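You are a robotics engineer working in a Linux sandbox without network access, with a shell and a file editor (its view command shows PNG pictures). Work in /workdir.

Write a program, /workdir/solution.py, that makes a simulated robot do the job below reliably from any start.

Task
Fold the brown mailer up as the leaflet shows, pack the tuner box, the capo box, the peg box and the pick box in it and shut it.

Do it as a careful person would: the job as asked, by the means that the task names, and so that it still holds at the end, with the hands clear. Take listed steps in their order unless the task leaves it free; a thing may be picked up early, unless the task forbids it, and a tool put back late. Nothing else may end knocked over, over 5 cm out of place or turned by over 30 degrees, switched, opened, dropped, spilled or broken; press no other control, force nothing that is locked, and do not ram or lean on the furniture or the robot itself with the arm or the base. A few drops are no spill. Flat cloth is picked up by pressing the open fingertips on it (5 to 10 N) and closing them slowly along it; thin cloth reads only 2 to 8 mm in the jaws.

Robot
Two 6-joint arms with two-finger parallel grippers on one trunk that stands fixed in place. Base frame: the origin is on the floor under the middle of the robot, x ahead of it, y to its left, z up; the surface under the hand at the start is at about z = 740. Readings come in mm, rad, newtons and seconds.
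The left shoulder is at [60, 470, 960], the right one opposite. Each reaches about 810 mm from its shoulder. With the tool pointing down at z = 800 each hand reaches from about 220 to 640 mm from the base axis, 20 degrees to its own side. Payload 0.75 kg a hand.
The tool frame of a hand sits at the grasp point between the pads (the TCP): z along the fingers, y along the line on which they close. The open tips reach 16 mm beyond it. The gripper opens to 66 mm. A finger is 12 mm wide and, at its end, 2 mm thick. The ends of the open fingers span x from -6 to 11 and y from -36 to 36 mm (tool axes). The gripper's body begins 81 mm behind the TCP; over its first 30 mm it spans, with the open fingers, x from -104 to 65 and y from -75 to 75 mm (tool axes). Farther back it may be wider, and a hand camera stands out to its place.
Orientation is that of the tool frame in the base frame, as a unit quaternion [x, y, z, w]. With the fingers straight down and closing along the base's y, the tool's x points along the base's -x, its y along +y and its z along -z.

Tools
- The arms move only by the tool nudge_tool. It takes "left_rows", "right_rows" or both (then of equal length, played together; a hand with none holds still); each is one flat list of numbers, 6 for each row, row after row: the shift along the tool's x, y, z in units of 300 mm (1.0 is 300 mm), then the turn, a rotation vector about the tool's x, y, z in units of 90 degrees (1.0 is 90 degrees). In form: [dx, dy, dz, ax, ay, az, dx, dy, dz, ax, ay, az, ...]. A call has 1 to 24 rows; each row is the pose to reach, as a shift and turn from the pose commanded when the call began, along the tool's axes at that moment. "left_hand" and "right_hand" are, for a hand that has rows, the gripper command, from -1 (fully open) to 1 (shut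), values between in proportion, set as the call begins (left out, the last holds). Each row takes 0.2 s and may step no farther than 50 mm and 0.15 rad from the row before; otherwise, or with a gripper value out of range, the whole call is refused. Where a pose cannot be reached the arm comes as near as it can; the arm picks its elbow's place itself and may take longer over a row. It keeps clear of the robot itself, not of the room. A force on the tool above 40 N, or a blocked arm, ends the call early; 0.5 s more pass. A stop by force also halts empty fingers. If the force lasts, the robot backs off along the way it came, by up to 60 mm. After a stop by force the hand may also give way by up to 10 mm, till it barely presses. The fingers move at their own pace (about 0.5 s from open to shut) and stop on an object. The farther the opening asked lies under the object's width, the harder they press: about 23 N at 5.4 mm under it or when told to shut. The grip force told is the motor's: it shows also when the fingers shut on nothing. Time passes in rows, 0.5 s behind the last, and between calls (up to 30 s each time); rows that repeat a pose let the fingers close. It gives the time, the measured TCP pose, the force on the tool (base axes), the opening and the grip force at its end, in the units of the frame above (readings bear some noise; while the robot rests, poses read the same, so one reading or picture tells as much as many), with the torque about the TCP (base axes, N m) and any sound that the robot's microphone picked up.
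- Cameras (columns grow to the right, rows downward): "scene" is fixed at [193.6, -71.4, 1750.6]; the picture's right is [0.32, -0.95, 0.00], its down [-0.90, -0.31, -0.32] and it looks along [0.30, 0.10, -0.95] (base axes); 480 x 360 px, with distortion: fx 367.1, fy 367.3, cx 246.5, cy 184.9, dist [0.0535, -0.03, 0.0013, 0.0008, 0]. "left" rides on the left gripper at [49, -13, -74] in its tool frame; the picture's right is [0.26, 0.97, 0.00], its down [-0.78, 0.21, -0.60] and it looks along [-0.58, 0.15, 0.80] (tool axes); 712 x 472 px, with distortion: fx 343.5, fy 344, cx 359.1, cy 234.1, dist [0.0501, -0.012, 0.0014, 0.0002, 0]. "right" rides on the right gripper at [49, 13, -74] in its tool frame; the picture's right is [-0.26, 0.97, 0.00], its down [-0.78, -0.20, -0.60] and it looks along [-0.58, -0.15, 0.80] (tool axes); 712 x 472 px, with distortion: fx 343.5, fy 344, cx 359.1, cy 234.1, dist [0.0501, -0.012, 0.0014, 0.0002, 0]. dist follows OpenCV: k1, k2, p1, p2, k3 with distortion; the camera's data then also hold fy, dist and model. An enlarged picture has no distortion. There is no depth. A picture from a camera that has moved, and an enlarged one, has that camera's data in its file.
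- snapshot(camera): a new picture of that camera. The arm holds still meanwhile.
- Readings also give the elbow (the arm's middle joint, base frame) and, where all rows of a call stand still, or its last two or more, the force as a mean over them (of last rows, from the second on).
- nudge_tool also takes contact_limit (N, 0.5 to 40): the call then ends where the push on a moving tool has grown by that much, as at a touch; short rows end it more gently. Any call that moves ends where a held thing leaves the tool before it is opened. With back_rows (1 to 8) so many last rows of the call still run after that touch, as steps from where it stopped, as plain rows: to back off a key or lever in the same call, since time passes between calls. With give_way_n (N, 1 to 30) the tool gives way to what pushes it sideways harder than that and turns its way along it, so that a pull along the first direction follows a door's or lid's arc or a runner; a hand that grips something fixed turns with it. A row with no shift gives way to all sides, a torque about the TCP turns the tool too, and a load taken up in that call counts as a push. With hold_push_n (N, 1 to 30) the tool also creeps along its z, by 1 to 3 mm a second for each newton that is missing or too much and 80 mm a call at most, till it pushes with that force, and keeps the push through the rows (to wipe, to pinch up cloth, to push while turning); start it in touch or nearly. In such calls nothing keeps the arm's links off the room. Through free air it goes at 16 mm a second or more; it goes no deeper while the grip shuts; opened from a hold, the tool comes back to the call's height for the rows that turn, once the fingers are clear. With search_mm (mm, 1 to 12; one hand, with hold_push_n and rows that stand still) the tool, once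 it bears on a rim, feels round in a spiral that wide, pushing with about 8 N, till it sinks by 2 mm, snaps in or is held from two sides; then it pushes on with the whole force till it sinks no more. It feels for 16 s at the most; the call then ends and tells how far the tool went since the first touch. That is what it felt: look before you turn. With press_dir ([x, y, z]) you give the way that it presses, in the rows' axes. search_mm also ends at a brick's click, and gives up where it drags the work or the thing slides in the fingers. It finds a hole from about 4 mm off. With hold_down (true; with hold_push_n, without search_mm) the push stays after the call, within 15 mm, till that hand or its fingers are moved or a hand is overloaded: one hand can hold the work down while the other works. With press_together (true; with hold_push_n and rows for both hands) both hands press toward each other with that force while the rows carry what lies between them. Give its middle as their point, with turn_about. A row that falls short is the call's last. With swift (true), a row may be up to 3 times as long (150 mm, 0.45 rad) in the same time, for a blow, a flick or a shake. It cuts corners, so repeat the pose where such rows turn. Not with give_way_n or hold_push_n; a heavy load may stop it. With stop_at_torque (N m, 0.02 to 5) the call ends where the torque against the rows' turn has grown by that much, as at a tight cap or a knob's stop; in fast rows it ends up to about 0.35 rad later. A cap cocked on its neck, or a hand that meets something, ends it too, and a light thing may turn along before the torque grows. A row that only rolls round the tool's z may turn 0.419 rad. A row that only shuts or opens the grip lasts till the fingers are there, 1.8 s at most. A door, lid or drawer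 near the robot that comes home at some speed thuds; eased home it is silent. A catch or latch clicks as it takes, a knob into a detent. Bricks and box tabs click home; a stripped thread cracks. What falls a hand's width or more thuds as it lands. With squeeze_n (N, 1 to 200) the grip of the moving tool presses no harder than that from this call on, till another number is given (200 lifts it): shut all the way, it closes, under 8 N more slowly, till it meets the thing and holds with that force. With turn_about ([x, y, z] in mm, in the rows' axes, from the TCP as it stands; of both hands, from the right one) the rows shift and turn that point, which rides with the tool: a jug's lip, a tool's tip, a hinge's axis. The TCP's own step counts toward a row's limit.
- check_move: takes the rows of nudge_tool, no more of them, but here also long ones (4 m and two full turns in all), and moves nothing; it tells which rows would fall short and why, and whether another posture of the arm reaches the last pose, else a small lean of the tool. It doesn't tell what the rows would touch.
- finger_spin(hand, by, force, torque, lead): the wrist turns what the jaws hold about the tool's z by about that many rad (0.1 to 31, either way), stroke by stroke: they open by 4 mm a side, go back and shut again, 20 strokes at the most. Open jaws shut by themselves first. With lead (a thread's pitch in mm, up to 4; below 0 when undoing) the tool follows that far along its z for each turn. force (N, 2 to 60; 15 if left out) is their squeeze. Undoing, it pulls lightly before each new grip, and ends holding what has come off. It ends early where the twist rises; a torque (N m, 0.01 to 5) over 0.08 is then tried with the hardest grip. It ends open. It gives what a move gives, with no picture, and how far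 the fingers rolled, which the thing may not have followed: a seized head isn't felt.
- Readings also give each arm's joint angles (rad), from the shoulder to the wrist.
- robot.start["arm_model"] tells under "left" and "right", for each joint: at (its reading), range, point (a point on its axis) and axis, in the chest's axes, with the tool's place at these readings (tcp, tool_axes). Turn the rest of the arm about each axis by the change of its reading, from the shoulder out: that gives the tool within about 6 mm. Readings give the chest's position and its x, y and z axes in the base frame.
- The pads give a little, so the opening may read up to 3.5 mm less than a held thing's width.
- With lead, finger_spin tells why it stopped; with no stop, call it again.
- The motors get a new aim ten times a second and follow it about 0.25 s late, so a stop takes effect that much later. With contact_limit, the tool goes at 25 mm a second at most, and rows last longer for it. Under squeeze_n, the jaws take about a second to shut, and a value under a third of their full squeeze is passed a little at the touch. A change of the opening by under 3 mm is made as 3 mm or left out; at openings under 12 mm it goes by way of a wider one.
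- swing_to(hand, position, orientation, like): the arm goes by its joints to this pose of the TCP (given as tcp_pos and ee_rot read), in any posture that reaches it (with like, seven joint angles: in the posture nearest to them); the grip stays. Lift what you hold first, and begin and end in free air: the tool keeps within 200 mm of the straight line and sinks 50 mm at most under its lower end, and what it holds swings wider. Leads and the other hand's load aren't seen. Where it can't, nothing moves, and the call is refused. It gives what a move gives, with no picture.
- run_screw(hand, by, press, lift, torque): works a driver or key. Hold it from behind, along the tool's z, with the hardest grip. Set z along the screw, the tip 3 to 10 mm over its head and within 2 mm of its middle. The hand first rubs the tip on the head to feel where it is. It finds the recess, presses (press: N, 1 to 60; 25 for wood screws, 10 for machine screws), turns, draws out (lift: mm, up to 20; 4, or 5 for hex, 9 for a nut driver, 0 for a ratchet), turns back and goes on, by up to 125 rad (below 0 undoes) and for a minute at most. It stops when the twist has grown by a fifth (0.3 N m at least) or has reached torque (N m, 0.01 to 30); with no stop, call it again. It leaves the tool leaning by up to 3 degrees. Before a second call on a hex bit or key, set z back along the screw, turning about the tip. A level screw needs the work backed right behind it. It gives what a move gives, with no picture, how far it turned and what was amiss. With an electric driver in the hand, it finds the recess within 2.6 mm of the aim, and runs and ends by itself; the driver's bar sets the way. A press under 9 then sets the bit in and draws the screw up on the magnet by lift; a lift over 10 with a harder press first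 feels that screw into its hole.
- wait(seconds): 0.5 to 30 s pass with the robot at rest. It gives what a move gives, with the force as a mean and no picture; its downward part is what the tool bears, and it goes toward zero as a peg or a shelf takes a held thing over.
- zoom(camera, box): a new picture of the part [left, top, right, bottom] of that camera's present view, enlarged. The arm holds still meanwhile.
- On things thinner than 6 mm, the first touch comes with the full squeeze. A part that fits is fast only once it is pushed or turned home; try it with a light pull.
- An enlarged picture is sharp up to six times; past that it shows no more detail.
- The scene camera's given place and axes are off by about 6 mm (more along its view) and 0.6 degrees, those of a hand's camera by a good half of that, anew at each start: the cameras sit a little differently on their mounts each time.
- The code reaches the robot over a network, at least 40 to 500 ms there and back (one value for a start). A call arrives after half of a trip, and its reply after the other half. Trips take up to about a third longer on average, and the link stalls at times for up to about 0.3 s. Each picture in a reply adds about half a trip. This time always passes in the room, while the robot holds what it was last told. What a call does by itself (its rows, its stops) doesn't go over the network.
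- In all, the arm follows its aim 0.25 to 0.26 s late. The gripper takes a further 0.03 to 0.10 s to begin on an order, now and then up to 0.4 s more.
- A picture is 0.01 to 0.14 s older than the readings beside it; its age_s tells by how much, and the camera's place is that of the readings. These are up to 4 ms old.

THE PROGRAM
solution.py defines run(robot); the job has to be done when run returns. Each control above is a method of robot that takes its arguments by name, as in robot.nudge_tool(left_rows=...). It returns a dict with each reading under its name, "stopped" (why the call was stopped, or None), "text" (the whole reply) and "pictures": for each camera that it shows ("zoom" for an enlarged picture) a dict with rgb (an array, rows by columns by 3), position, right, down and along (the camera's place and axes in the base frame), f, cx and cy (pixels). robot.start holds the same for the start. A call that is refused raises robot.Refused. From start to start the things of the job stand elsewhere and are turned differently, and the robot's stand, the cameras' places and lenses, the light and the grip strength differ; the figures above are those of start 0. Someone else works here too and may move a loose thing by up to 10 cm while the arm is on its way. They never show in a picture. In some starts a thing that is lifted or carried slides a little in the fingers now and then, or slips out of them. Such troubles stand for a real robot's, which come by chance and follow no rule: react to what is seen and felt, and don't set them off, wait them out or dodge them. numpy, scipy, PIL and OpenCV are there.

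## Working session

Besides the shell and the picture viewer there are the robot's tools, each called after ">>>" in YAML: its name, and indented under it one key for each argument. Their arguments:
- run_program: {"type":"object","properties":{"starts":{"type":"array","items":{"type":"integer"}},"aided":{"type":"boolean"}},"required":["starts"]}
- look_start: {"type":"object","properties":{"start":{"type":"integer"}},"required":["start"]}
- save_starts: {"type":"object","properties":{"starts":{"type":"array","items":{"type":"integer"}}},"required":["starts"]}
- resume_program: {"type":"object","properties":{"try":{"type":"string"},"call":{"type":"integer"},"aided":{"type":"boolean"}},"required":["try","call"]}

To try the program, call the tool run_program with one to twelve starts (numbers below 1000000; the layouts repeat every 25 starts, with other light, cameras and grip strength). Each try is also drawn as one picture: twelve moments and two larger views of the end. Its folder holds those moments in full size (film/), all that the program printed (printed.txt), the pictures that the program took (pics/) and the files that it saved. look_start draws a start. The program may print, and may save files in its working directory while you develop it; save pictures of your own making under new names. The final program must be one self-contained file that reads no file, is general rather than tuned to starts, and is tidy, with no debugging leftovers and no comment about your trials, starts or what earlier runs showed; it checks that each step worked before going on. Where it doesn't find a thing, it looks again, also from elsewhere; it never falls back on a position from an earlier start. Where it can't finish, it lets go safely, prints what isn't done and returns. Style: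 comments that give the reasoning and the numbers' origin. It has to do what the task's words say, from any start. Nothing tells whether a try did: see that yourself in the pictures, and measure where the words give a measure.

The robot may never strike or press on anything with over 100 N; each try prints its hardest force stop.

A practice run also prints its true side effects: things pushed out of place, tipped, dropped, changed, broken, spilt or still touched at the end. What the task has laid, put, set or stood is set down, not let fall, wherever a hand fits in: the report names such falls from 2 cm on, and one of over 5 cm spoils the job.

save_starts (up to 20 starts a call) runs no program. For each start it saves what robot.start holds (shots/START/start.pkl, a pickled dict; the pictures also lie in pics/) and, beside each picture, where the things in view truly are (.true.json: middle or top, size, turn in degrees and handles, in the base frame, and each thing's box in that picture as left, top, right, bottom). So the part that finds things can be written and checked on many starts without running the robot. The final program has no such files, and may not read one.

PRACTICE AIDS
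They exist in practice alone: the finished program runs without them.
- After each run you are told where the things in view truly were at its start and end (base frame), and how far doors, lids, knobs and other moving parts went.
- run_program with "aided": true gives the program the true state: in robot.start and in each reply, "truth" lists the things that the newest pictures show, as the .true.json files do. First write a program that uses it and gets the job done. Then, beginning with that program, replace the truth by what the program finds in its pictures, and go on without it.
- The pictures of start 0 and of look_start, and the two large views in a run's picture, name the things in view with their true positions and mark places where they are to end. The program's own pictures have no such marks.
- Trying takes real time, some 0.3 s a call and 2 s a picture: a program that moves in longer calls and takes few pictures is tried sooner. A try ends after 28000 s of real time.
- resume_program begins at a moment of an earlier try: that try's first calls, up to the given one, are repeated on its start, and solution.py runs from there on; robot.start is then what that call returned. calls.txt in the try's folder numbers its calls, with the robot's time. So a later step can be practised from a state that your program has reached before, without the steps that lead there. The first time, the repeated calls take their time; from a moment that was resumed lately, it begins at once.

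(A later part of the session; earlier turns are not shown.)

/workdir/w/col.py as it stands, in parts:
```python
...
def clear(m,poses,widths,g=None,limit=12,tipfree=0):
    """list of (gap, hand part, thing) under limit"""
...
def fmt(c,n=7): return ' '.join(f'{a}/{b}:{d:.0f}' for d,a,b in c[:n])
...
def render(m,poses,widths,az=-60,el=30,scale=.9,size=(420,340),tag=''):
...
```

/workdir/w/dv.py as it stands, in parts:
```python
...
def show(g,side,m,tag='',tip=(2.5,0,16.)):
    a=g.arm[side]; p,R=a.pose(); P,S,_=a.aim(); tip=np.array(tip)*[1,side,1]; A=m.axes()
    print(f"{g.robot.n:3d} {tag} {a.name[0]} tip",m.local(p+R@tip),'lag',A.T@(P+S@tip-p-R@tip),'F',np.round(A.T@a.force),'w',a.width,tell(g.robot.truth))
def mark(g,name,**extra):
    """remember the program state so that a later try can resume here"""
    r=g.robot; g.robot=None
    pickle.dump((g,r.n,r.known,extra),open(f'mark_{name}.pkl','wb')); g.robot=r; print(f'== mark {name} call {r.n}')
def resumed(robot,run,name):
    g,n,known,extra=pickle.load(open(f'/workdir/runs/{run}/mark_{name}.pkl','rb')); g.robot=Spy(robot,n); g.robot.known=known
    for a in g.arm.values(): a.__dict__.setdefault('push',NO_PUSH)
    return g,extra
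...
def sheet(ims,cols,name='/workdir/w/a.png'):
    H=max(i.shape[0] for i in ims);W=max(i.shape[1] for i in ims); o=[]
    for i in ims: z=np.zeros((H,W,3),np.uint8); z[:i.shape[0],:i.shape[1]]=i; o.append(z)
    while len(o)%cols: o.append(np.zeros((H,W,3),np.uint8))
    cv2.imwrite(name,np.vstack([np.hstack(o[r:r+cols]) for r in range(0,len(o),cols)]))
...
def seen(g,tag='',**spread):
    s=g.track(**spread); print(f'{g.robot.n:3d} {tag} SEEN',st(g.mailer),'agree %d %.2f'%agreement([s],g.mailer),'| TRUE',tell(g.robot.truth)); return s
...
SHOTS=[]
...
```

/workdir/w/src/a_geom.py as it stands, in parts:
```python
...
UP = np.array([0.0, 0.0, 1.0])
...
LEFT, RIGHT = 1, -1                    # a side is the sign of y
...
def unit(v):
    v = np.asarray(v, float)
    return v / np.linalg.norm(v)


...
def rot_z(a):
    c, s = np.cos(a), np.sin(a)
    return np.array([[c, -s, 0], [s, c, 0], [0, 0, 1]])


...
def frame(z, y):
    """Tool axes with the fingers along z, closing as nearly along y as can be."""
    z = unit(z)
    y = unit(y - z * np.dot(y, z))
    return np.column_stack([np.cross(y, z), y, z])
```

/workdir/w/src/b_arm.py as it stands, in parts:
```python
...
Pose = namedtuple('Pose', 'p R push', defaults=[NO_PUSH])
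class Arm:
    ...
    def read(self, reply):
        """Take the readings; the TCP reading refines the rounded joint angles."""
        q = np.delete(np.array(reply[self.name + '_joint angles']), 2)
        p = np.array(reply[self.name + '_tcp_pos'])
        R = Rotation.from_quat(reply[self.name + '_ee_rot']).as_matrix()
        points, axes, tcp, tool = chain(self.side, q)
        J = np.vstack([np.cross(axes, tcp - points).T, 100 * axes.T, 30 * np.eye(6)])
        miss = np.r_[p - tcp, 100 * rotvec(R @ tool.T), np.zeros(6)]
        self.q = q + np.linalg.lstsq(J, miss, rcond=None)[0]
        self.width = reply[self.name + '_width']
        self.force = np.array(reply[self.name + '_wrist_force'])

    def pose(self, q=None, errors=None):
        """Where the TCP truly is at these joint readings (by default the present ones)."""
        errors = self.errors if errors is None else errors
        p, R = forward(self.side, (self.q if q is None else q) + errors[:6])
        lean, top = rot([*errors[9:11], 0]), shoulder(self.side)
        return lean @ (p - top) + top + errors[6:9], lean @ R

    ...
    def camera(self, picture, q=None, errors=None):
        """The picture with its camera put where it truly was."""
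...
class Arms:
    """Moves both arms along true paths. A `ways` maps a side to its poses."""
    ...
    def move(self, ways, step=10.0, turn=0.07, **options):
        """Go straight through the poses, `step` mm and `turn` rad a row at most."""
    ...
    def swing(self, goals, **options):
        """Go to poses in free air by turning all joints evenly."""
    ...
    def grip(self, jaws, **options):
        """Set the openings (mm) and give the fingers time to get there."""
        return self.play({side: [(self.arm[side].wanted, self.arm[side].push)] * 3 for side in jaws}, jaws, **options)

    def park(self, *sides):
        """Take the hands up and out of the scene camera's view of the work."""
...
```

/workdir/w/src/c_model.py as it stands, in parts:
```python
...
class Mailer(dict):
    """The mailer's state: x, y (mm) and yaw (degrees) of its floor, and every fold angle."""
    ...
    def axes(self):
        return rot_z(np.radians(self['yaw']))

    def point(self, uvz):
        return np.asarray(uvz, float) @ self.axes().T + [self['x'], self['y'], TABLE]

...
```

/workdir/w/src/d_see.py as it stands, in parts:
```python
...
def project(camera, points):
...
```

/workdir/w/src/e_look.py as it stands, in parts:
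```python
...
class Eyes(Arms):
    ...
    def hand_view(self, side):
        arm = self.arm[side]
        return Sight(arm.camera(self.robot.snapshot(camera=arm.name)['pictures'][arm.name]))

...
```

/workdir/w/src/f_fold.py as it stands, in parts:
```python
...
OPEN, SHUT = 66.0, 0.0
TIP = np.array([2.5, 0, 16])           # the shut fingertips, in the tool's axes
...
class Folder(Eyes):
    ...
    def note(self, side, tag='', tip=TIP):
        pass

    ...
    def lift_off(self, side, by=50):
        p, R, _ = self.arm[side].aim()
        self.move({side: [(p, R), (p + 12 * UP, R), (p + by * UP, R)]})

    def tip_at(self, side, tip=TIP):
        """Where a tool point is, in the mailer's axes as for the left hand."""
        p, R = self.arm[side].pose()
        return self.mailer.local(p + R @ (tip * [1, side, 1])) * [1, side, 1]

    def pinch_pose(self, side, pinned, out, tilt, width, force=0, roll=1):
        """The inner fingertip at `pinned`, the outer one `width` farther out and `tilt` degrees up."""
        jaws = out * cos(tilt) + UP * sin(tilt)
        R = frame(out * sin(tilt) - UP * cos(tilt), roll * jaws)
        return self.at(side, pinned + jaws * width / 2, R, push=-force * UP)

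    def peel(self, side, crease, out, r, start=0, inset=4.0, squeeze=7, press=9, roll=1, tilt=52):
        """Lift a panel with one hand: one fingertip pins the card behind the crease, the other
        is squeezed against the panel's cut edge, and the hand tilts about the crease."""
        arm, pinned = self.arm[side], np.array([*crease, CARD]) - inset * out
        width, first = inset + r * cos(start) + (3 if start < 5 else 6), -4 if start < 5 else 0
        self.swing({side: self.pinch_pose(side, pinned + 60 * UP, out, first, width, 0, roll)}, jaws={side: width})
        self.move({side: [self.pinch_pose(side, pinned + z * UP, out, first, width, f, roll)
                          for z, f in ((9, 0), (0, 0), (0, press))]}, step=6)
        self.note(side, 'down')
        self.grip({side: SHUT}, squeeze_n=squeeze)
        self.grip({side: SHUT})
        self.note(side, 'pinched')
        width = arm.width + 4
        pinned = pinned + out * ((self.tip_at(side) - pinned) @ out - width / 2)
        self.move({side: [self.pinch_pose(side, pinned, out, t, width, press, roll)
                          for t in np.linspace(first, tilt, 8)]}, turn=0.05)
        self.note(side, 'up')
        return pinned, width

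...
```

>>> resume_program:
  try: "runs/028_start18"
  call: 66
  aided: true

```text
start 18: the program ran to its end; ended at 254 s after 30 calls; force stops 3, the hardest at 40 N; side effects: none; picture: runs/031_start18/film.png
truly, at the start (base frame, mm): brown mailer middle [335.0, 63.0, 741.0], turned -85.0 degrees; tuner box middle [410.0, 318.0, 750.0], turned -73.0 degrees; brown mailer inside top [339.0, 63.0, 743.0], turned -85.0 degrees; capo box middle [515.0, 324.0, 749.0], turned -103.0 degrees; peg box middle [667.0, -271.0, 750.0], turned -94.0 degrees; pick box middle [432.0, -187.0, 749.0], turned -87.0 degrees; brown mailer left lid wing middle [491.0, 181.0, 741.0], turned to 0.0 degrees (shut 90.0, open 0.0); brown mailer left back ear middle [406.0, 185.0, 741.0], turned to 0.0 degrees (shut 90.0, open 0.0); brown mailer right wall top middle [349.0, -90.0, 741.0], turned to 0.0 degrees (shut 90.0, open 0.0); brown mailer right inner wall middle [352.0, -121.0, 741.0], turned to 0.0 degrees (shut 90.0, open 0.0); brown mailer right outer wall middle [346.0, -59.0, 741.0], turned to -0.0 degrees (shut 90.0, open 0.0); brown mailer left inner wall middle [317.0, 247.0, 741.0], turned to 0.0 degrees (shut 90.0, open 0.0); brown mailer right front ear middle [263.0, -59.0, 741.0], turned to -0.0 degrees (shut 90.0, open 0.0); brown mailer left wall top middle [320.0, 216.0, 741.0], turned to 0.0 degrees (shut 90.0, open 0.0); brown mailer right back ear middle [428.0, -43.0, 741.0], turned to 0.0 degrees (shut 90.0, open 0.0); brown mailer left outer wall middle [323.0, 184.0, 741.0], turned to -0.0 degrees (shut 90.0, open 0.0)
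truly, at the end (base frame, mm): brown mailer middle [423.0, 13.0, 742.0], turned -93.0 degrees; tuner box middle [410.0, 318.0, 750.0], turned -73.0 degrees; brown mailer inside top [427.0, 13.0, 743.0], turned -93.0 degrees; capo box middle [515.0, 324.0, 749.0], turned -103.0 degrees; peg box middle [667.0, -271.0, 750.0], turned -94.0 degrees; pick box middle [489.0, -193.0, 749.0], turned -125.0 degrees; brown mailer left inner wall middle [433.0, 198.0, 743.0], turned to 0.4 degrees (shut 90.0, open 0.0); brown mailer left front ear middle [349.0, 132.0, 753.0], turned to 0.1 degrees (shut 90.0, open 0.0); brown mailer right inner wall middle [413.0, -172.0, 742.0], turned to -0.0 degrees (shut 90.0, open 0.0); brown mailer left wall top middle [432.0, 167.0, 742.0], turned to 0.5 degrees (shut 90.0, open 0.0); brown mailer right wall top middle [415.0, -141.0, 742.0], turned to -0.1 degrees (shut 90.0, open 0.0); brown mailer left outer wall middle [430.0, 135.0, 742.0], turned to 0.3 degrees (shut 90.0, open 0.0); brown mailer right front ear middle [337.0, -97.0, 753.0], turned to -0.1 degrees (shut 90.0, open 0.0); brown mailer right outer wall middle [416.0, -109.0, 742.0], turned to 0.1 degrees (shut 90.0, open 0.0); brown mailer left back ear middle [512.0, 123.0, 742.0], turned to 0.3 degrees (shut 90.0, open 0.0); brown mailer right back ear middle [499.0, -106.0, 742.0], turned to 0.1 degrees (shut 90.0, open 0.0)
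truly, parts that move: brown mailer left lid wing turns from 90 (shut) to 0 (open) degrees: 0 at the start, 0 to 0.1 on the way, 0.1 at the end; brown mailer left back ear turns from 90 (shut) to 0 (open) degrees: 0 at the start, 0 to 0.3 on the way, 0.3 at the end; brown mailer right wall top turns from 90 (shut) to 0 (open) degrees: 0 at the start, -0.1 to 0 on the way, -0.1 at the end; brown mailer right inner wall turns from 90 (shut) to 0 (open) degrees: 0 at the start, 0 to 0.1 on the way, -0 at the end; brown mailer right outer wall turns from 90 (shut) to 0 (open) degrees: -0 at the start, -0.6 to 0.6 on the way, 0.1 at the end; brown mailer left inner wall turns from 90 (shut) to 0 (open) degrees: 0 at the start, -0.1 to 0.4 on the way, 0.4 at the end; brown mailer right front ear turns from 90 (shut) to 0 (open) degrees: -0 at the start, -0.1 to -0 on the way, -0.1 at the end; brown mailer left wall top turns from 90 (shut) to 0 (open) degrees: 0 at the start, 0 to 0.5 on the way, 0.5 at the end
 68 down l tip [-85.6  61.7   3.5] lag [ 1.9 -1.7 -0.5] F [-4.  5. 14.] w 62.8 front=20 @348,2,1
 70 pinched l tip [-82.   61.2   3.4] lag [-1.7 -1.2 -0.4] F [ 1. -0. 14.] w 51.5 front=20 @347,2,1
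 71 up l tip [-70.5  61.3  24.2] lag [-0.1 -1.3  1.3] F [-10.   6.  20.] w 49.9 front=72 @347,2,1
 72 open l tip [-72.4  59.9  30.1] lag [ 1.9  0.1 -4.7] F [-2.  4.  6.] w 64.4 front=37 @349,0,1
 75  SEEN x=365.9 y=10.1 yaw=2.5 front=34 agree 332 0.94 | TRUE  @363,7,2
== mark front0 call 75
 77 down l tip [-81.7  61.1   3.5] lag [ 1.4 -1.1 -0.5] F [-2.  5. 14.] w 55.8 front=36 @363,7,2
 79 pinched l tip [-73.   62.9   3.6] lag [-7.3 -2.9 -0.6] F [ 3.  2. 11.] w 26.1 front=58 @358,9,2
 80 up l tip [-61.5  63.4   9.5] lag [-5.3 -3.4  5.7] F [-8.  7. 16.] w 14.4 front=121 @359,9,2
 81 open l tip [-66.7  57.9  28.9] lag [ -0.2   2.1 -13.7] F [-8.  9. 18.] w 62.0 front=66 @367,2,1
 84  SEEN x=369.3 y=20.3 yaw=-2.5 front=44 agree 332 0.11 | TRUE  @396,16,-3
== mark front1 call 84
 86 down l tip [-82.4  59.2   1.3] lag [5.6 0.8 0.8] F [-2.  0. 16.] w 50.3 back=-2 front=3 @423,13,-3 z743 tilt2
 87 w35 l tip [-89.   58.7   1. ] lag [18.   1.3  1.3] F [-10.   9.  24.] w 36.7 front=24 @423,13,-3
  !! call 88 STOP stopped in row 4 (left hand): the force on the tool passed its limit at 40 N (the readings are from after the stop); the commanded pose is now the measured one
 88 w25 l tip [-92.7  58.2   1. ] lag [ 0. -0.  0.] F [ 2. -0.  5.] w 28.1 front=24 @423,13,-3
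  !! call 89 STOP stopped in row 11 (left hand): the force on the tool passed its limit at 40 N (the readings are from after the stop); the commanded pose is now the measured one
 89 w15 l tip [-93.   57.7   1. ] lag [0. 0. 0.] F [ 0. -1.  1.] w 15.2 front=24 @423,13,-3
  !! call 90 STOP stopped in row 11 (left hand): the force on the tool passed its limit at 40 N (the readings are from after the stop); the commanded pose is now the measured one
 90 w0 l tip [-92.9  57.    1.2] lag [ 0. -0. -0.] F [ 0. -1.  1.] w 0.0 front=24 @423,13,-3
 91 open l tip [-99.2  56.6   1.4] lag [ 6.4  0.4 -0.2] F [-5.  2.  8.] w 28.5 front=24 @423,13,-3
 96  SEEN x=369.6 y=18.8 yaw=-1.9 front=44 agree 332 0.05 | TRUE  @423,13,-3
```

```bash
cd /workdir
python - <<'E'
p='w/src/f_fold.py'; s=open(p).read()
i=s.index('    def peel(')
s=s[:i]+'''    def tilt(self, side, pinned, out, first, last, width, force, roll=1, **options):
        steps = np.linspace(first, last, 2 + int(abs(last - first) / 8))[1:]
        return self.move({side: [self.pinch_pose(side, pinned, out, t, width, force, roll) for t in steps]}, **options)

    def raise_panel(self, side, crease, out, r, inset=4.0, press=10, roll=1):
        """Work a flat panel up until it stands between the shut jaws of one hand."""
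        arm, pinned = self.arm[side], np.array([*crease, CARD]) - inset * out
        width, level = inset + r + 3, -4
        self.swing({side: self.pinch_pose(side, pinned + 60 * UP, out, level, width, 0, roll)}, jaws={side: width})
        self.move({side: [self.pinch_pose(side, pinned + z * UP, out, level, width, f, roll)
                          for z, f in ((9, 0), (0, 0), (0, press))]}, step=6)
        self.note(side, 'down')
        for squeeze in (7, 10, 14, 14, 14):
            self.grip({side: SHUT}, squeeze_n=squeeze)
            self.grip({side: SHUT})
            self.note(side, 'pinched')
            if arm.width < 35:
                break
            width = arm.width + 4
            pinned = pinned + out * ((self.tip_at(side) - pinned) @ out - width / 2)
            self.tilt(side, pinned, out, level, 54, width, press, roll, turn=0.05)
            self.note(side, 'up')
            self.tilt(side, pinned, out, 54, 25, width, press, roll)
            self.note(side, 'back')
            width, level = min(arm.width + 8, OPEN), -2
            self.tilt(side, pinned, out, 25, level, width + 2, press, roll, jaws={side: width})
            self.note(side, 'level')
        pinned = pinned + out * ((self.tip_at(side) - pinned) @ out - arm.width / 2 - 2)
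        self.move({side: [self.pinch_pose(side, pinned, out, level, 4, press, roll)]}, squeeze_n=200, step=3)
        self.note(side, 'shut')

    def fork_pose(self, side, crease, out, angle, r=10, force=0, roll=1):
        """The jaws astride a panel that stands at this angle, their tips r from its crease."""
        radial = out * cos(angle) + UP * sin(angle)
        R = frame(-radial, roll * (out * sin(angle) - UP * cos(angle)))
        return self.at(side, np.array([*crease, HINGE_Z]) + r * radial, R, push=-force * UP)
'''
open(p,'w').write(s)
E
cat >> w/col.py <<'E'

class DryRobot:
    n=0; truth=None; known={}
def dry(g,limit=8,ignore=(),tipfree=14):
    """make g move without a robot, printing clearances"""
    g.robot=DryRobot(); g.ignore=set(ignore); g.frames=[]
    def play(self,paths,jaws=None,**o):
        for s,w in (jaws or {}).items(): self.arm[s].width=w
        n=max(map(len,paths.values())); worst={}; q4=9
        for k in sorted(set(range(0,n,2))|{n-1}):
            for s,p in paths.items(): self.arm[s].q=self.arm[s].wanted=p[min(k,len(p)-1)][0]; self.arm[s].push=p[-1][1]
            for d,a,b in clear(self.mailer,{s:self.arm[s].pose() for s in HAND},{s:self.arm[s].width for s in HAND},None,limit,tipfree):
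                if b not in self.ignore and d<worst.get((a,b),(99,))[0]: worst[a,b]=(d,k)
        jump=max(np.abs(np.diff([q for q,_ in p],axis=0)).max() if len(p)>1 else 0 for p in paths.values())
        q4=min(abs(q[4]) for p in paths.values() for q,_ in p); q2=min(q[2] for p in paths.values() for q,_ in p)
        w=sorted((d,k,a,b) for (a,b),(d,k) in worst.items())
        import inspect; f=[f for f in inspect.stack() if f.function not in('play','move','swing','grip','tilt','park')][0]
        print(f'{f.function}:{f.lineno} n={n}',' '.join(f'{a}/{b}:{d:.0f}@{k}' for d,k,a,b in w[:6]),('JUMP%.2f'%jump if jump>.25 else ''),('q4=%.2f'%q4 if q4<.3 else ''),('q2=%.2f'%q2 if q2<.55 else ''))
    Arms.play=play
    for a in g.arm.values(): a.in_step=True
    Folder.note=lambda g,side,tag='',tip=TIP: g.frames.append((tag,Mailer(g.mailer),{s:g.arm[s].pose() for s in HAND},{s:g.arm[s].width for s in HAND}))
    return g
def load(run,name):
    g=pickle.load(open(f'/workdir/runs/{run}/mark_{name}.pkl','rb'))[0]
    for a in g.arm.values(): a.__dict__.setdefault('push',NO_PUSH)
    return g
def film(g,cols=3,pick=None,**k): sheet([render(m,p,w,tag=t,**k) for t,m,p,w in g.frames if not pick or t in pick],cols)
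E
cat > solution.py <<'E'
import sys
sys.path.insert(0,'/workdir/w')
from col import *
def run(robot):
    g,_=resumed(robot,'016_start18','flat')
    s=LEFT
    g.raise_panel(s,(-WALL_U,60),-U,56.5)
    at=g.tip_at(s); c=(at[0],at[1]); r=at[2]-HINGE_Z+3
    for a in (105,120,130,138):
        g.move({s:[g.fork_pose(s,c,-U,b,r,8) for b in (a-8,a)]}); g.note(s,'fork%d'%a)
    mark(g,'forked',c=c,r=r)
    g.robot.wait(seconds=30); g.grip({s:SHUT}); g.note(s,'waited')
    g.move({s:[g.fork_pose(s,c,-U,b,r,2) for b in (125,110,95,85)]}); g.note(s,'back')
    g.grip({s:20}); g.note(s,'open')
    g.lift_off(s,80); g.park(); g.mailer['front']=80; seen(g,front=20)
E
```

```text
(no output)
```

>>> resume_program:
  try: "runs/016_start18"
  call: 53
  aided: true

```text
start 18: the program ran to its end; ended at 212 s after 22 calls; force stops 0; side effects: none; picture: runs/032_start18/film.png
truly, at the start (base frame, mm): brown mailer middle [335.0, 63.0, 741.0], turned -85.0 degrees; tuner box middle [410.0, 318.0, 750.0], turned -73.0 degrees; brown mailer inside top [339.0, 63.0, 743.0], turned -85.0 degrees; capo box middle [515.0, 324.0, 749.0], turned -103.0 degrees; peg box middle [667.0, -271.0, 750.0], turned -94.0 degrees; pick box middle [432.0, -187.0, 749.0], turned -87.0 degrees; brown mailer left lid wing middle [491.0, 181.0, 741.0], turned to 0.0 degrees (shut 90.0, open 0.0); brown mailer left back ear middle [406.0, 185.0, 741.0], turned to 0.0 degrees (shut 90.0, open 0.0); brown mailer right wall top middle [349.0, -90.0, 741.0], turned to 0.0 degrees (shut 90.0, open 0.0); brown mailer right inner wall middle [352.0, -121.0, 741.0], turned to 0.0 degrees (shut 90.0, open 0.0); brown mailer right outer wall middle [346.0, -59.0, 741.0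], turned to -0.0 degrees (shut 90.0, open 0.0); brown mailer left inner wall middle [317.0, 247.0, 741.0], turned to 0.0 degrees (shut 90.0, open 0.0); brown mailer right front ear middle [263.0, -59.0, 741.0], turned to -0.0 degrees (shut 90.0, open 0.0); brown mailer left wall top middle [320.0, 216.0, 741.0], turned to 0.0 degrees (shut 90.0, open 0.0); brown mailer right back ear middle [428.0, -43.0, 741.0], turned to 0.0 degrees (shut 90.0, open 0.0); brown mailer left outer wall middle [323.0, 184.0, 741.0], turned to -0.0 degrees (shut 90.0, open 0.0)
truly, at the end (base frame, mm): brown mailer middle [337.0, 3.0, 742.0], turned -90.0 degrees; tuner box middle [410.0, 318.0, 750.0], turned -73.0 degrees; brown mailer inside top [341.0, 3.0, 743.0], turned -90.0 degrees; capo box middle [515.0, 324.0, 749.0], turned -103.0 degrees; peg box middle [667.0, -271.0, 750.0], turned -94.0 degrees; pick box middle [432.0, -187.0, 749.0], turned -87.0 degrees; brown mailer left inner wall middle [337.0, 188.0, 742.0], turned to -0.0 degrees (shut 90.0, open 0.0); brown mailer right inner wall middle [338.0, -182.0, 742.0], turned to -0.0 degrees (shut 90.0, open 0.0); brown mailer left wall top middle [337.0, 157.0, 742.0], turned to -0.0 degrees (shut 90.0, open 0.0); brown mailer right wall top middle [338.0, -151.0, 742.0], turned to -0.1 degrees (shut 90.0, open 0.0); brown mailer left outer wall middle [337.0, 125.0, 742.0], turned to 0.0 degrees (shut 90.0, open 0.0); brown mailer left front ear middle [254.0, 117.0, 742.0], turned to 0.2 degrees (shut 90.0, open 0.0); brown mailer right outer wall middle [338.0, -119.0, 742.0], turned to 0.0 degrees (shut 90.0, open 0.0); brown mailer right front ear middle [255.0, -111.0, 742.0], turned to 0.1 degrees (shut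 90.0, open 0.0); brown mailer left back ear middle [420.0, 118.0, 742.0], turned to 0.2 degrees (shut 90.0, open 0.0); brown mailer right back ear middle [420.0, -111.0, 742.0], turned to 0.1 degrees (shut 90.0, open 0.0)
truly, parts that move: brown mailer left lid wing turns from 90 (shut) to 0 (open) degrees: 0 at the start, 0 to 0.1 on the way, 0.1 at the end; brown mailer left back ear turns from 90 (shut) to 0 (open) degrees: 0 at the start, 0 to 0.3 on the way, 0.2 at the end; brown mailer right wall top turns from 90 (shut) to 0 (open) degrees: 0 at the start, -0.1 to 0 on the way, -0.1 at the end; brown mailer right inner wall turns from 90 (shut) to 0 (open) degrees: 0 at the start, 0 to 0 on the way, -0 at the end; brown mailer right outer wall turns from 90 (shut) to 0 (open) degrees: -0 at the start, -0 to 0.2 on the way, 0 at the end; brown mailer left inner wall turns from 90 (shut) to 0 (open) degrees: 0 at the start, 0 to 0 on the way, -0 at the end; brown mailer right front ear turns from 90 (shut) to 0 (open) degrees: -0 at the start, -0 to 0.1 on the way, 0.1 at the end; brown mailer left wall top turns from 90 (shut) to 0 (open) degrees: 0 at the start, 0 to 0 on the way, -0 at the end
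 55 down l tip [-84.8  61.4   2.8] lag [ 1.6 -1.4 -2.1] F [-2.  6. 18.] w 63.6  @346,4,1
 57 pinched l tip [-91.5  60.8   2. ] lag [ 8.4 -0.8 -1.2] F [-2.  1. 21.] w 49.5  @345,4,1
 59 up l tip [-78.7  71.7   5.3] lag [ -1.8 -11.7  19.4] F [-2.  2.  2.] w 0.0  @332,12,1
 60 back l tip [-79.1  72.3   4.1] lag [ -9.9 -12.3  10.2] F [ 5. -2.  5.] w 0.0  @332,12,1
 61 level l tip [-73.6  62.9   3.7] lag [ 3.8 -2.9 -0.9] F [-1.  2. 19.] w 9.0  @340,3,0
 63 pinched l tip [-75.3  61.6   3.6] lag [ 5.6 -1.6 -0.8] F [-3.  4. 18.] w 0.0  @343,1,0
 64 shut l tip [-75.3  61.7   3.7] lag [-0.  -1.7 -0.7] F [-2.  3. 14.] w 0.0  @343,1,0
 65 fork105 l tip [-75.3  62.9   4. ] lag [ 1.3 -1.3  2.5] F [-4.  4.  5.] w 0.0  @343,2,0
 66 fork120 l tip [-75.2  62.9   4.2] lag [ 2.4 -1.3  1.8] F [-3.  1. 10.] w 0.0  @343,2,0
 67 fork130 l tip [-75.   63.    4.4] lag [ 3.  -1.3  1. ] F [-9.  7. 14.] w 0.0  @343,2,0
 68 fork138 l tip [-74.8  62.8   4.5] lag [ 3.3 -1.2  0.4] F [-9.  8. 17.] w 0.0  @343,2,0
== mark forked call 68
 70 waited l tip [-74.2  62.3   4.4] lag [ 2.7 -0.7  0.5] F [-4.  2. 17.] w 0.0  @343,2,0
 71 back l tip [-75.5  62.8   3.9] lag [-0.3 -1.1  2.8] F [ 1. -2. -1.] w 0.0  @343,2,-1
 72 open l tip [-73.3  63.2   4.9] lag [-2.5 -1.5  1.8] F [ 0.  1. -0.] w 19.9  @338,3,0
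 75  SEEN x=340.8 y=6.1 yaw=0.7 front=77 agree 345 0.74 | TRUE  @337,3,0
```

```bash
cd /workdir; python - <<'E'
p='w/src/b_arm.py'; s=open(p).read()
s=s.replace("""        self.width = reply[self.name + '_width']
""","""        self.width, self.squeeze = reply[self.name + '_width'], reply[self.name + '_grip_force']
""")
open(p,'w').write(s)
p='w/dv.py'; s=open(p).read()
s=s.replace("""'w',a.width,tell""","""'w',a.width,'sq',getattr(a,'squeeze',0),tell""")
s+='''
def watch(g,side,eye,target,roll=0):
    """put a hand's camera at eye (mailer axes), looking at target"""
    a=g.arm[side]; E=g.mailer.point(eye); T=g.mailer.point(target); al=unit(T-E); r=unit(np.cross(al,UP)); view=np.column_stack([r,np.cross(al,r),al])@rot_z(roll)
    R=view@a.mount[1].T; return Pose(E-R@a.mount[0],R)
def peek(g,side,at,half=60,tag=''):
    c=g.arm[side]; S=g.robot.r.start['pictures']
    if c.name not in S: S[c.name]=g.hand_view(side).camera
    x,y=project(c.camera(S[c.name]),g.mailer.point(at))
    im=g.robot.zoom(camera=c.name,box=[int(x-half),int(y-half*.66),int(x+half),int(y+half*.66)])['pictures']['zoom']['rgb']
    im=cv2.resize((255*(im/255.)**.7).astype(np.uint8)[:,:,::-1],(480,318),interpolation=cv2.INTER_AREA)
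    cv2.putText(im,f'{g.robot.n} {tag}',(3,14),0,0.5,(0,0,255),1); SHOTS.append(im); sheet(SHOTS,3)
'''
open(p,'w').write(s)
E
cat > w/t1.py <<'E'
import sys; sys.path.insert(0,'/workdir/w')
from col import *
g=load('016_start18','flat')
for eye in ((-85,-110,50),(-85,-110,70),(-70,-110,40)):
  for roll in (0,np.pi,1.57,-1.57):
    p=watch(g,RIGHT,eye,(-85,60,20),roll); print(eye,roll,fmt(clear(g.mailer,{RIGHT:p},{RIGHT:66},g)))
E
python w/t1.py
```

```text
(-85, -110, 50) 0 Rdummy/table:-124 R/REACH:-99 Rmotor/table:-99 Rbar/table:-48 Rf-/table:-34 Rmotor/frontearR:-18 Rbar/frontearR:-16
(-85, -110, 50) 3.141592653589793 Rf+/front:3 Rf+/table:9 Rbar/deck:10 Rf-/front:12
(-85, -110, 50) 1.57 Rdummy/deck:-75 Rmotor/deck:-58 Rbar/table:-35 Rf+/table:-28 Rf+/frontearR:-13 Rf+/front:-13 Rdummy/table:-12
(-85, -110, 50) -1.57 Rbar/table:-34 Rf-/table:-26 Rbar/floor:-16 Rbar/outerR:-16 Rf-/floor:-8 Rf-/front:-4 Rf-/outerR:-2
(-85, -110, 70) 0 Rdummy/table:-104 Rmotor/table:-68 Rbar/table:-29 Rmotor/frontearR:-22 Rf-/table:-19 Rbar/frontearR:-16 Rmotor/outerR:-14
(-85, -110, 70) 3.141592653589793 Rbar/deck:10 Rf+/front:12
(-85, -110, 70) 1.57 Rdummy/deck:-72 Rmotor/deck:-48 Rbar/table:-16 Rf+/table:-12 Rf+/front:-11 Rf+/frontearR:-7 Rbar/frontearR:-5
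(-85, -110, 70) -1.57 Rbar/table:-15 Rbar/outerR:-14 Rbar/floor:-13 Rf-/frontearR:-10 Rf-/front:-10 Rf-/floor:-10 Rf-/outerR:-10
(-70, -110, 40) 0 Rdummy/table:-134 Rmotor/table:-114 R/REACH:-99 Rbar/table:-57 Rf-/table:-42 Rf+/table:-18 Rbar/outerR:-16
(-70, -110, 40) 3.141592653589793 Rf+/front:-1 Rf+/table:4 Rf-/floor:9 Rf-/front:10 Rcam/frontearR:10
(-70, -110, 40) 1.57 Rdummy/deck:-66 Rbar/table:-44 Rmotor/deck:-42 Rf+/table:-36 Rdummy/table:-18 Rbar/frontearR:-16 Rmotor/table:-7
(-70, -110, 40) -1.57 Rbar/table:-43 Rf-/table:-35 Rbar/floor:-16 Rbar/outerR:-16 Rmotor/outerR:-5 Rmotor/table:-3 Rmotor/topR:-2
```

```bash
cd /workdir; cat > solution.py <<'E'
import sys
sys.path.insert(0,'/workdir/w')
from col import *
def run(robot):
    g,_=resumed(robot,'016_start18','flat')
    s=LEFT; out=-U
    g.swing({RIGHT:watch(g,RIGHT,(-78,-110,72),(-85,60,35),np.pi)},jaws={RIGHT:66})
    pinned=np.array([-WALL_U+6,60,CARD]); P=12
    def pose(pin,t,w,f,fin=0):
        p,R,_=g.pinch_pose(s,pin,out,t,w); return Pose(p,R,g.mailer.axes()@(-f*UP-fin*out))
    g.swing({s:pose(pinned+60*UP,-2.5,67,0)},jaws={s:66})
    g.move({s:[pose(pinned+z*UP,-2.5,67,f) for z,f in ((9,0),(0,0),(0,P))]},step=6); g.note(s,'down'); peek(g,RIGHT,(-84,60,12),75,'down')
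    for w in (60,56,53):
        g.grip({s:w}); g.note(s,'w%d'%w); peek(g,RIGHT,(-84,60,12),75,'w%d'%w)
    pinned=np.array([-WALL_U+1,60,CARD])
    for t0,t in ((-2.5,5),(5,15),(15,30),(30,45),(45,54)):
        g.move({s:[pose(pinned,x,57.5,P,2) for x in np.linspace(t0,t,3)[1:]]},turn=.05); g.note(s,'t%d'%t); peek(g,RIGHT,(-84,60,22),75,'t%d'%t)
E
```

```text
(no output)
```

>>> resume_program:
  try: "runs/016_start18"
  call: 53
  aided: true

```text
start 18: the program ran to its end; ended at 161 s after 22 calls; force stops 0; side effects: starter box is still touched; starter box front is still touched; picture: runs/033_start18/film.png
truly, at the start (base frame, mm): brown mailer middle [335.0, 63.0, 741.0], turned -85.0 degrees; tuner box middle [410.0, 318.0, 750.0], turned -73.0 degrees; brown mailer inside top [339.0, 63.0, 743.0], turned -85.0 degrees; capo box middle [515.0, 324.0, 749.0], turned -103.0 degrees; peg box middle [667.0, -271.0, 750.0], turned -94.0 degrees; pick box middle [432.0, -187.0, 749.0], turned -87.0 degrees; brown mailer left lid wing middle [491.0, 181.0, 741.0], turned to 0.0 degrees (shut 90.0, open 0.0); brown mailer left back ear middle [406.0, 185.0, 741.0], turned to 0.0 degrees (shut 90.0, open 0.0); brown mailer right wall top middle [349.0, -90.0, 741.0], turned to 0.0 degrees (shut 90.0, open 0.0); brown mailer right inner wall middle [352.0, -121.0, 741.0], turned to 0.0 degrees (shut 90.0, open 0.0); brown mailer right outer wall middle [346.0, -59.0, 741.0], turned to -0.0 degrees (shut 90.0, open 0.0); brown mailer left inner wall middle [317.0, 247.0, 741.0], turned to 0.0 degrees (shut 90.0, open 0.0); brown mailer right front ear middle [263.0, -59.0, 741.0], turned to -0.0 degrees (shut 90.0, open 0.0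); brown mailer left wall top middle [320.0, 216.0, 741.0], turned to 0.0 degrees (shut 90.0, open 0.0); brown mailer right back ear middle [428.0, -43.0, 741.0], turned to 0.0 degrees (shut 90.0, open 0.0); brown mailer left outer wall middle [323.0, 184.0, 741.0], turned to -0.0 degrees (shut 90.0, open 0.0)
truly, at the end (base frame, mm): brown mailer middle [349.0, 3.0, 741.0], turned -90.0 degrees; tuner box middle [410.0, 318.0, 750.0], turned -73.0 degrees; brown mailer inside top [353.0, 3.0, 743.0], turned -90.0 degrees; capo box middle [515.0, 324.0, 749.0], turned -103.0 degrees; peg box middle [667.0, -271.0, 750.0], turned -94.0 degrees; pick box middle [432.0, -187.0, 749.0], turned -87.0 degrees; brown mailer front wall middle [276.0, 3.0, 764.0], turned to 52.7 degrees (shut 90.0, open 0.0); brown mailer left front ear middle [278.0, 118.0, 763.0], turned to 0.5 degrees (shut 90.0, open 0.0); brown mailer left outer wall middle [350.0, 125.0, 742.0], turned to 0.4 degrees (shut 90.0, open 0.0); brown mailer left wall top middle [350.0, 157.0, 742.0], turned to -0.0 degrees (shut 90.0, open 0.0); brown mailer right outer wall middle [348.0, -119.0, 742.0], turned to 0.1 degrees (shut 90.0, open 0.0); brown mailer left inner wall middle [350.0, 188.0, 742.0], turned to -0.0 degrees (shut 90.0, open 0.0); brown mailer left back ear middle [432.0, 116.0, 742.0], turned to 0.3 degrees (shut 90.0, open 0.0); brown mailer right wall top middle [348.0, -151.0, 742.0], turned to -0.1 degrees (shut 90.0, open 0.0); brown mailer back wall middle [433.0, 2.0, 742.0], turned to -0.0 degrees (shut 90.0, open 0.0); brown mailer right inner wall middle [347.0, -182.0, 742.0], turned to -0.0 degrees (shut 90.0, open 0.0)
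truly, parts that move: brown mailer left lid wing turns from 90 (shut) to 0 (open) degrees: 0 at the start, 0 to 0 on the way, 0 at the end; brown mailer left back ear turns from 90 (shut) to 0 (open) degrees: 0 at the start, 0 to 0.3 on the way, 0.3 at the end; brown mailer right wall top turns from 90 (shut) to 0 (open) degrees: 0 at the start, -0.1 to 0 on the way, -0.1 at the end; brown mailer right inner wall turns from 90 (shut) to 0 (open) degrees: 0 at the start, 0 to 0 on the way, -0 at the end; brown mailer right outer wall turns from 90 (shut) to 0 (open) degrees: -0 at the start, -0 to 0.1 on the way, 0.1 at the end; brown mailer left inner wall turns from 90 (shut) to 0 (open) degrees: 0 at the start, 0 to 0 on the way, -0 at the end; brown mailer right front ear turns from 90 (shut) to 0 (open) degrees: -0 at the start, -0 to 0.1 on the way, 0.1 at the end; brown mailer left wall top turns from 90 (shut) to 0 (open) degrees: 0 at the start, 0 to 0 on the way, -0 at the end
 57 down l tip [-84.5  62.    2.1] lag [ 1.5 -2.  -0.5] F [-4.  5. 17.] w 65.5 sq 0.0  @346,4,1
 60 w60 l tip [-82.7  62.    2.2] lag [-0.3 -2.  -0.6] F [ 1. -1. 18.] w 60.5 sq 0.1  @346,4,1
 62 w56 l tip [-82.5  62.    2.2] lag [-0.4 -2.  -0.6] F [-1.  2. 15.] w 60.1 sq 9.1  @346,4,1
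 64 w53 l tip [-83.1  61.7   2. ] lag [ 0.1 -1.7 -0.4] F [-2.  4. 16.] w 55.4 sq 5.8  @347,4,1
 66 t5 l tip [-82.7  61.6   5.2] lag [-0.5 -1.6  0.3] F [-5.  3. 18.] w 55.0 sq 5.6 front=7 @347,4,1
 68 t15 l tip [-81.8  61.5   9.9] lag [-0.5 -1.5  0.6] F [-4. -1. 18.] w 55.0 sq 6.9 front=16 @347,4,0
 70 t30 l tip [-78.1  61.5  16. ] lag [-1.3 -1.5  1.3] F [-10.   7.  20.] w 55.0 sq 6.4 front=30 @348,3,0
 72 t45 l tip [-72.1  61.7  22. ] lag [-2.7 -1.7  1.3] F [-10.   5.  22.] w 55.0 sq 5.8 front=44 @349,3,0
 74 t54 l tip [-68.9  60.6  25.6] lag [-2.5 -0.6  0.7] F [-8.  3. 22.] w 55.0 sq 6.0 front=53 @349,3,0
```

View /workdir/w/a.png

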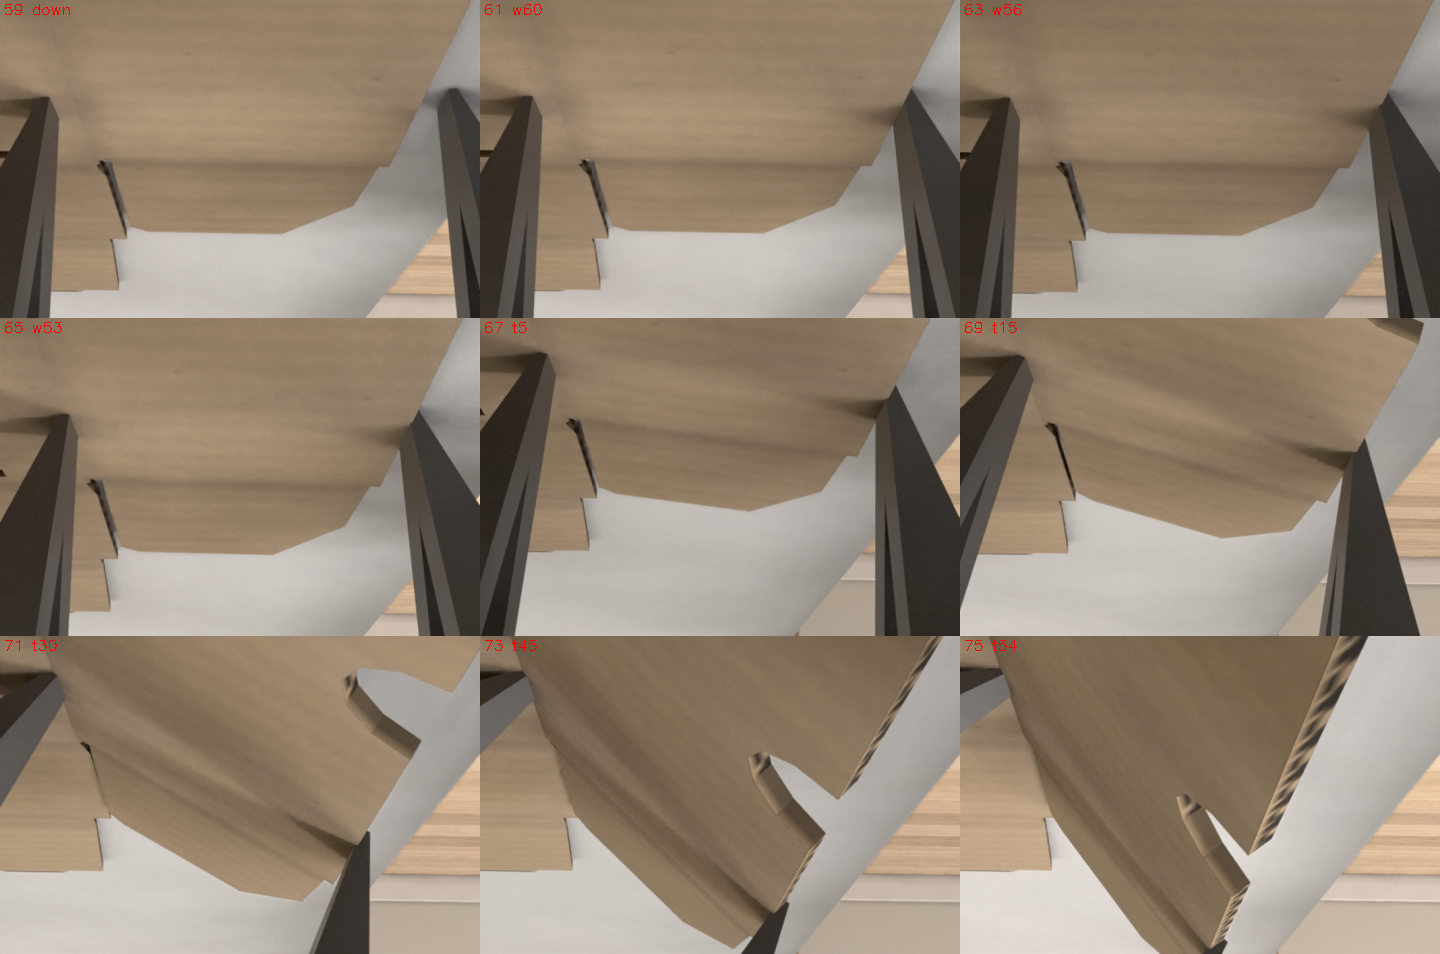

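```bash
cd /workdir
python - <<'E'
p='w/src/f_fold.py'; s=open(p).read()
i=s.index('    def pinch_pose(')
j=s.index('    def fork_pose(')
s=s[:i]+'''    def pinch_pose(self, side, pinned, out, tilt, width, push=NO_PUSH, roll=1):
        """The inner fingertip at `pinned`, the outer one farther out and `tilt` degrees up."""
        jaws = out * cos(tilt) + UP * sin(tilt)
        R = frame(out * sin(tilt) - UP * cos(tilt), roll * jaws)
        return self.at(side, pinned + jaws * (width + 2) / 2, R, push=push)

    def raise_panel(self, side, crease, out, r, angle=0, roll=1):
        """Work a panel up until it stands between the shut jaws of one hand."""
        arm, crease, level = self.arm[side], np.array([*crease, CARD]), -2.5
        press = -12 * UP

        def tilt(first, last, width, push, **options):
            steps = np.linspace(first, last, 2 + int(abs(last - first) / 8))[1:]
            self.move({side: [self.pinch_pose(side, crease - out, out, t, width, push, roll) for t in steps]}, **options)

        width = min(OPEN, r * cos(angle) + 10)
        above, near, on, pressed = (self.pinch_pose(side, crease - 6 * out + z * UP, out, level, width, push, roll)
                                    for z, push in ((70, NO_PUSH), (9, NO_PUSH), (0, NO_PUSH), (0, press)))
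        self.swing({side: above}, jaws={side: width})
        self.move({side: [near, on, pressed]}, step=8)
        self.note(side, 'down')
        for _ in range(5):
            if angle < 8:
                self.grip({side: r - 3.5}, squeeze_n=200)
            else:
                self.grip({side: SHUT}, squeeze_n=9 if angle < 28 else 14)
                self.grip({side: SHUT})
            self.note(side, 'pinched')
            if arm.width < 35:
                break
            width = arm.width
            tilt(level, 54, width, press - 2 * out, turn=0.05)
            self.note(side, 'up')
            if arm.squeeze < 2.5:
                return False
            tilt(54, 25, width, press)
            self.note(side, 'back')
            tilt(25, level, min(width + 8, OPEN), press, jaws={side: min(width + 8, OPEN)})
            self.note(side, 'level')
            angle += 18
        self.move({side: [self.pinch_pose(side, crease - out, out, level, CARD, press, roll)]}, squeeze_n=200, step=3)
        self.note(side, 'shut')
        return True

'''+s[j:]
open(p,'w').write(s)
E
cat > solution.py <<'E'
import sys
sys.path.insert(0,'/workdir/w')
from col import *
def run(robot):
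    g,_=resumed(robot,'016_start18','flat')
    s=LEFT
    print(g.raise_panel(s,(-WALL_U,60),-U,56.5))
    at=g.tip_at(s); c=(at[0],at[1]); r=at[2]-HINGE_Z+3
    for a in (105,120,130,138):
        g.move({s:[g.fork_pose(s,c,-U,b,r,8) for b in (a-8,a)]}); g.note(s,'fork%d'%a)
    mark(g,'forked',c=c,r=r)
    g.robot.wait(seconds=30); g.grip({s:SHUT}); g.note(s,'waited')
    g.move({s:[g.fork_pose(s,c,-U,b,r,2) for b in (125,110,95,85)]}); g.note(s,'back')
    g.grip({s:20}); g.note(s,'open')
    g.lift_off(s,80); g.park(); g.mailer['front']=80; seen(g,front=20)
E
```

```text
(no output)
```

>>> resume_program:
  try: "runs/016_start18"
  call: 53
  aided: true

```text
start 18: the program ran to its end; ended at 202 s after 16 calls; force stops 0; side effects: none; picture: runs/034_start18/film.png
truly, at the start (base frame, mm): brown mailer middle [335.0, 63.0, 741.0], turned -85.0 degrees; tuner box middle [410.0, 318.0, 750.0], turned -73.0 degrees; brown mailer inside top [339.0, 63.0, 743.0], turned -85.0 degrees; capo box middle [515.0, 324.0, 749.0], turned -103.0 degrees; peg box middle [667.0, -271.0, 750.0], turned -94.0 degrees; pick box middle [432.0, -187.0, 749.0], turned -87.0 degrees; brown mailer left lid wing middle [491.0, 181.0, 741.0], turned to 0.0 degrees (shut 90.0, open 0.0); brown mailer left back ear middle [406.0, 185.0, 741.0], turned to 0.0 degrees (shut 90.0, open 0.0); brown mailer right wall top middle [349.0, -90.0, 741.0], turned to 0.0 degrees (shut 90.0, open 0.0); brown mailer right inner wall middle [352.0, -121.0, 741.0], turned to 0.0 degrees (shut 90.0, open 0.0); brown mailer right outer wall middle [346.0, -59.0, 741.0], turned to -0.0 degrees (shut 90.0, open 0.0); brown mailer left inner wall middle [317.0, 247.0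, 741.0], turned to 0.0 degrees (shut 90.0, open 0.0); brown mailer right front ear middle [263.0, -59.0, 741.0], turned to -0.0 degrees (shut 90.0, open 0.0); brown mailer left wall top middle [320.0, 216.0, 741.0], turned to 0.0 degrees (shut 90.0, open 0.0); brown mailer right back ear middle [428.0, -43.0, 741.0], turned to 0.0 degrees (shut 90.0, open 0.0); brown mailer left outer wall middle [323.0, 184.0, 741.0], turned to -0.0 degrees (shut 90.0, open 0.0)
truly, at the end (base frame, mm): brown mailer middle [347.0, 7.0, 742.0], turned -88.0 degrees; tuner box middle [410.0, 318.0, 750.0], turned -73.0 degrees; brown mailer inside top [351.0, 7.0, 743.0], turned -88.0 degrees; capo box middle [515.0, 324.0, 749.0], turned -103.0 degrees; peg box middle [667.0, -271.0, 750.0], turned -94.0 degrees; pick box middle [434.0, -190.0, 749.0], turned -86.0 degrees; brown mailer left inner wall middle [339.0, 192.0, 742.0], turned to 0.0 degrees (shut 90.0, open 0.0); brown mailer right inner wall middle [355.0, -178.0, 743.0], turned to 0.8 degrees (shut 90.0, open 0.0); brown mailer left wall top middle [341.0, 161.0, 742.0], turned to -0.0 degrees (shut 90.0, open 0.0); brown mailer right wall top middle [354.0, -147.0, 742.0], turned to 0.7 degrees (shut 90.0, open 0.0); brown mailer left outer wall middle [342.0, 129.0, 742.0], turned to 0.1 degrees (shut 90.0, open 0.0); brown mailer left front ear middle [261.0, 118.0, 749.0], turned to 0.2 degrees (shut 90.0, open 0.0); brown mailer right front ear middle [271.0, -111.0, 749.0], turned to 0.7 degrees (shut 90.0, open 0.0); brown mailer right outer wall middle [353.0, -115.0, 742.0], turned to 0.1 degrees (shut 90.0, open 0.0); brown mailer left back ear middle [425.0, 125.0, 742.0], turned to 0.2 degrees (shut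 90.0, open 0.0); brown mailer right back ear middle [435.0, -104.0, 742.0], turned to 0.9 degrees (shut 90.0, open 0.0)
truly, parts that move: brown mailer left lid wing turns from 90 (shut) to 0 (open) degrees: 0 at the start, 0 to 0.1 on the way, 0.1 at the end; brown mailer left back ear turns from 90 (shut) to 0 (open) degrees: 0 at the start, 0 to 0.3 on the way, 0.2 at the end; brown mailer right wall top turns from 90 (shut) to 0 (open) degrees: 0 at the start, -0.1 to 2.5 on the way, 0.7 at the end; brown mailer right inner wall turns from 90 (shut) to 0 (open) degrees: 0 at the start, 0 to 0.8 on the way, 0.8 at the end; brown mailer right outer wall turns from 90 (shut) to 0 (open) degrees: -0 at the start, -0 to 10.8 on the way, 0.1 at the end; brown mailer left inner wall turns from 90 (shut) to 0 (open) degrees: 0 at the start, 0 to 0 on the way, 0 at the end; brown mailer right front ear turns from 90 (shut) to 0 (open) degrees: -0 at the start, -0 to 0.8 on the way, 0.7 at the end; brown mailer left wall top turns from 90 (shut) to 0 (open) degrees: 0 at the start, 0 to 0 on the way, -0 at the end
 55 down l tip [-85.   62.1   2.1] lag [ 1.5 -2.1 -0.6] F [-2.  3. 19.] w 65.5 sq 0.2  @346,4,1
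 56 pinched l tip [-84.6  61.8   2.3] lag [ 1.1 -1.8 -0.7] F [-4.  5. 17.] w 58.9 sq 13.4  @344,4,1
 58 up l tip [-70.6  62.6  22.9] lag [-1.8 -2.6  4.7] F [-8.  0. 21.] w 48.8 sq 0.1 front=16 @346,4,0
False
 59 fork105 l tip [-64.4  71.3  14. ] lag [ 0.1 -8.7 11.1] F [ 1. -0. -1.] w 52.6 sq 0.2 front=17 @364,15,2 z755 tilt12
 60 fork120 l tip [-58.7  68.8  16.4] lag [ 0.3 -6.2  6.2] F [-0.  2.  7.] w 51.1 sq 0.1 front=17 outerL=1 outerR=3 @365,11,1 z749 tilt8
 61 fork130 l tip [-55.   68.4  19.5] lag [ 0.1 -5.8  0.7] F [-6.  8. 17.] w 49.5 sq 0.1 front=17 outerL=1 outerR=9 topR=2 @366,10,1 z744 tilt3
 62 fork138 l tip [-51.4  67.5  21.8] lag [-1.  -4.9 -3.9] F [-4.  6. 22.] w 48.4 sq 0.1 front=17 outerL=1 outerR=11 topR=2 @367,10,1 z742 tilt1
== mark forked call 62
 64 waited l tip [-48.3  70.9   7.9] lag [-4.1 -8.3 10. ] F [-1.  2.  4.] w 0.0 sq 14.7 front=17 outerR=2 @355,15,2 z744 tilt2
 65 back l tip [-74.1  63.8  21. ] lag [ 1.4 -1.3  4.8] F [ 3. -6. -4.] w 0.0 sq 14.8 front=16 @321,8,3 z792 tilt34
 66 open l tip [-73.9  64.   21.1] lag [ 1.2 -1.4  4.7] F [ 0.  0. -1.] w 19.9 sq 0.1 front=16 @347,7,2
 69  SEEN x=350.8 y=9.6 yaw=3.0 front=79 agree 325 0.75 | TRUE  @347,7,2
```

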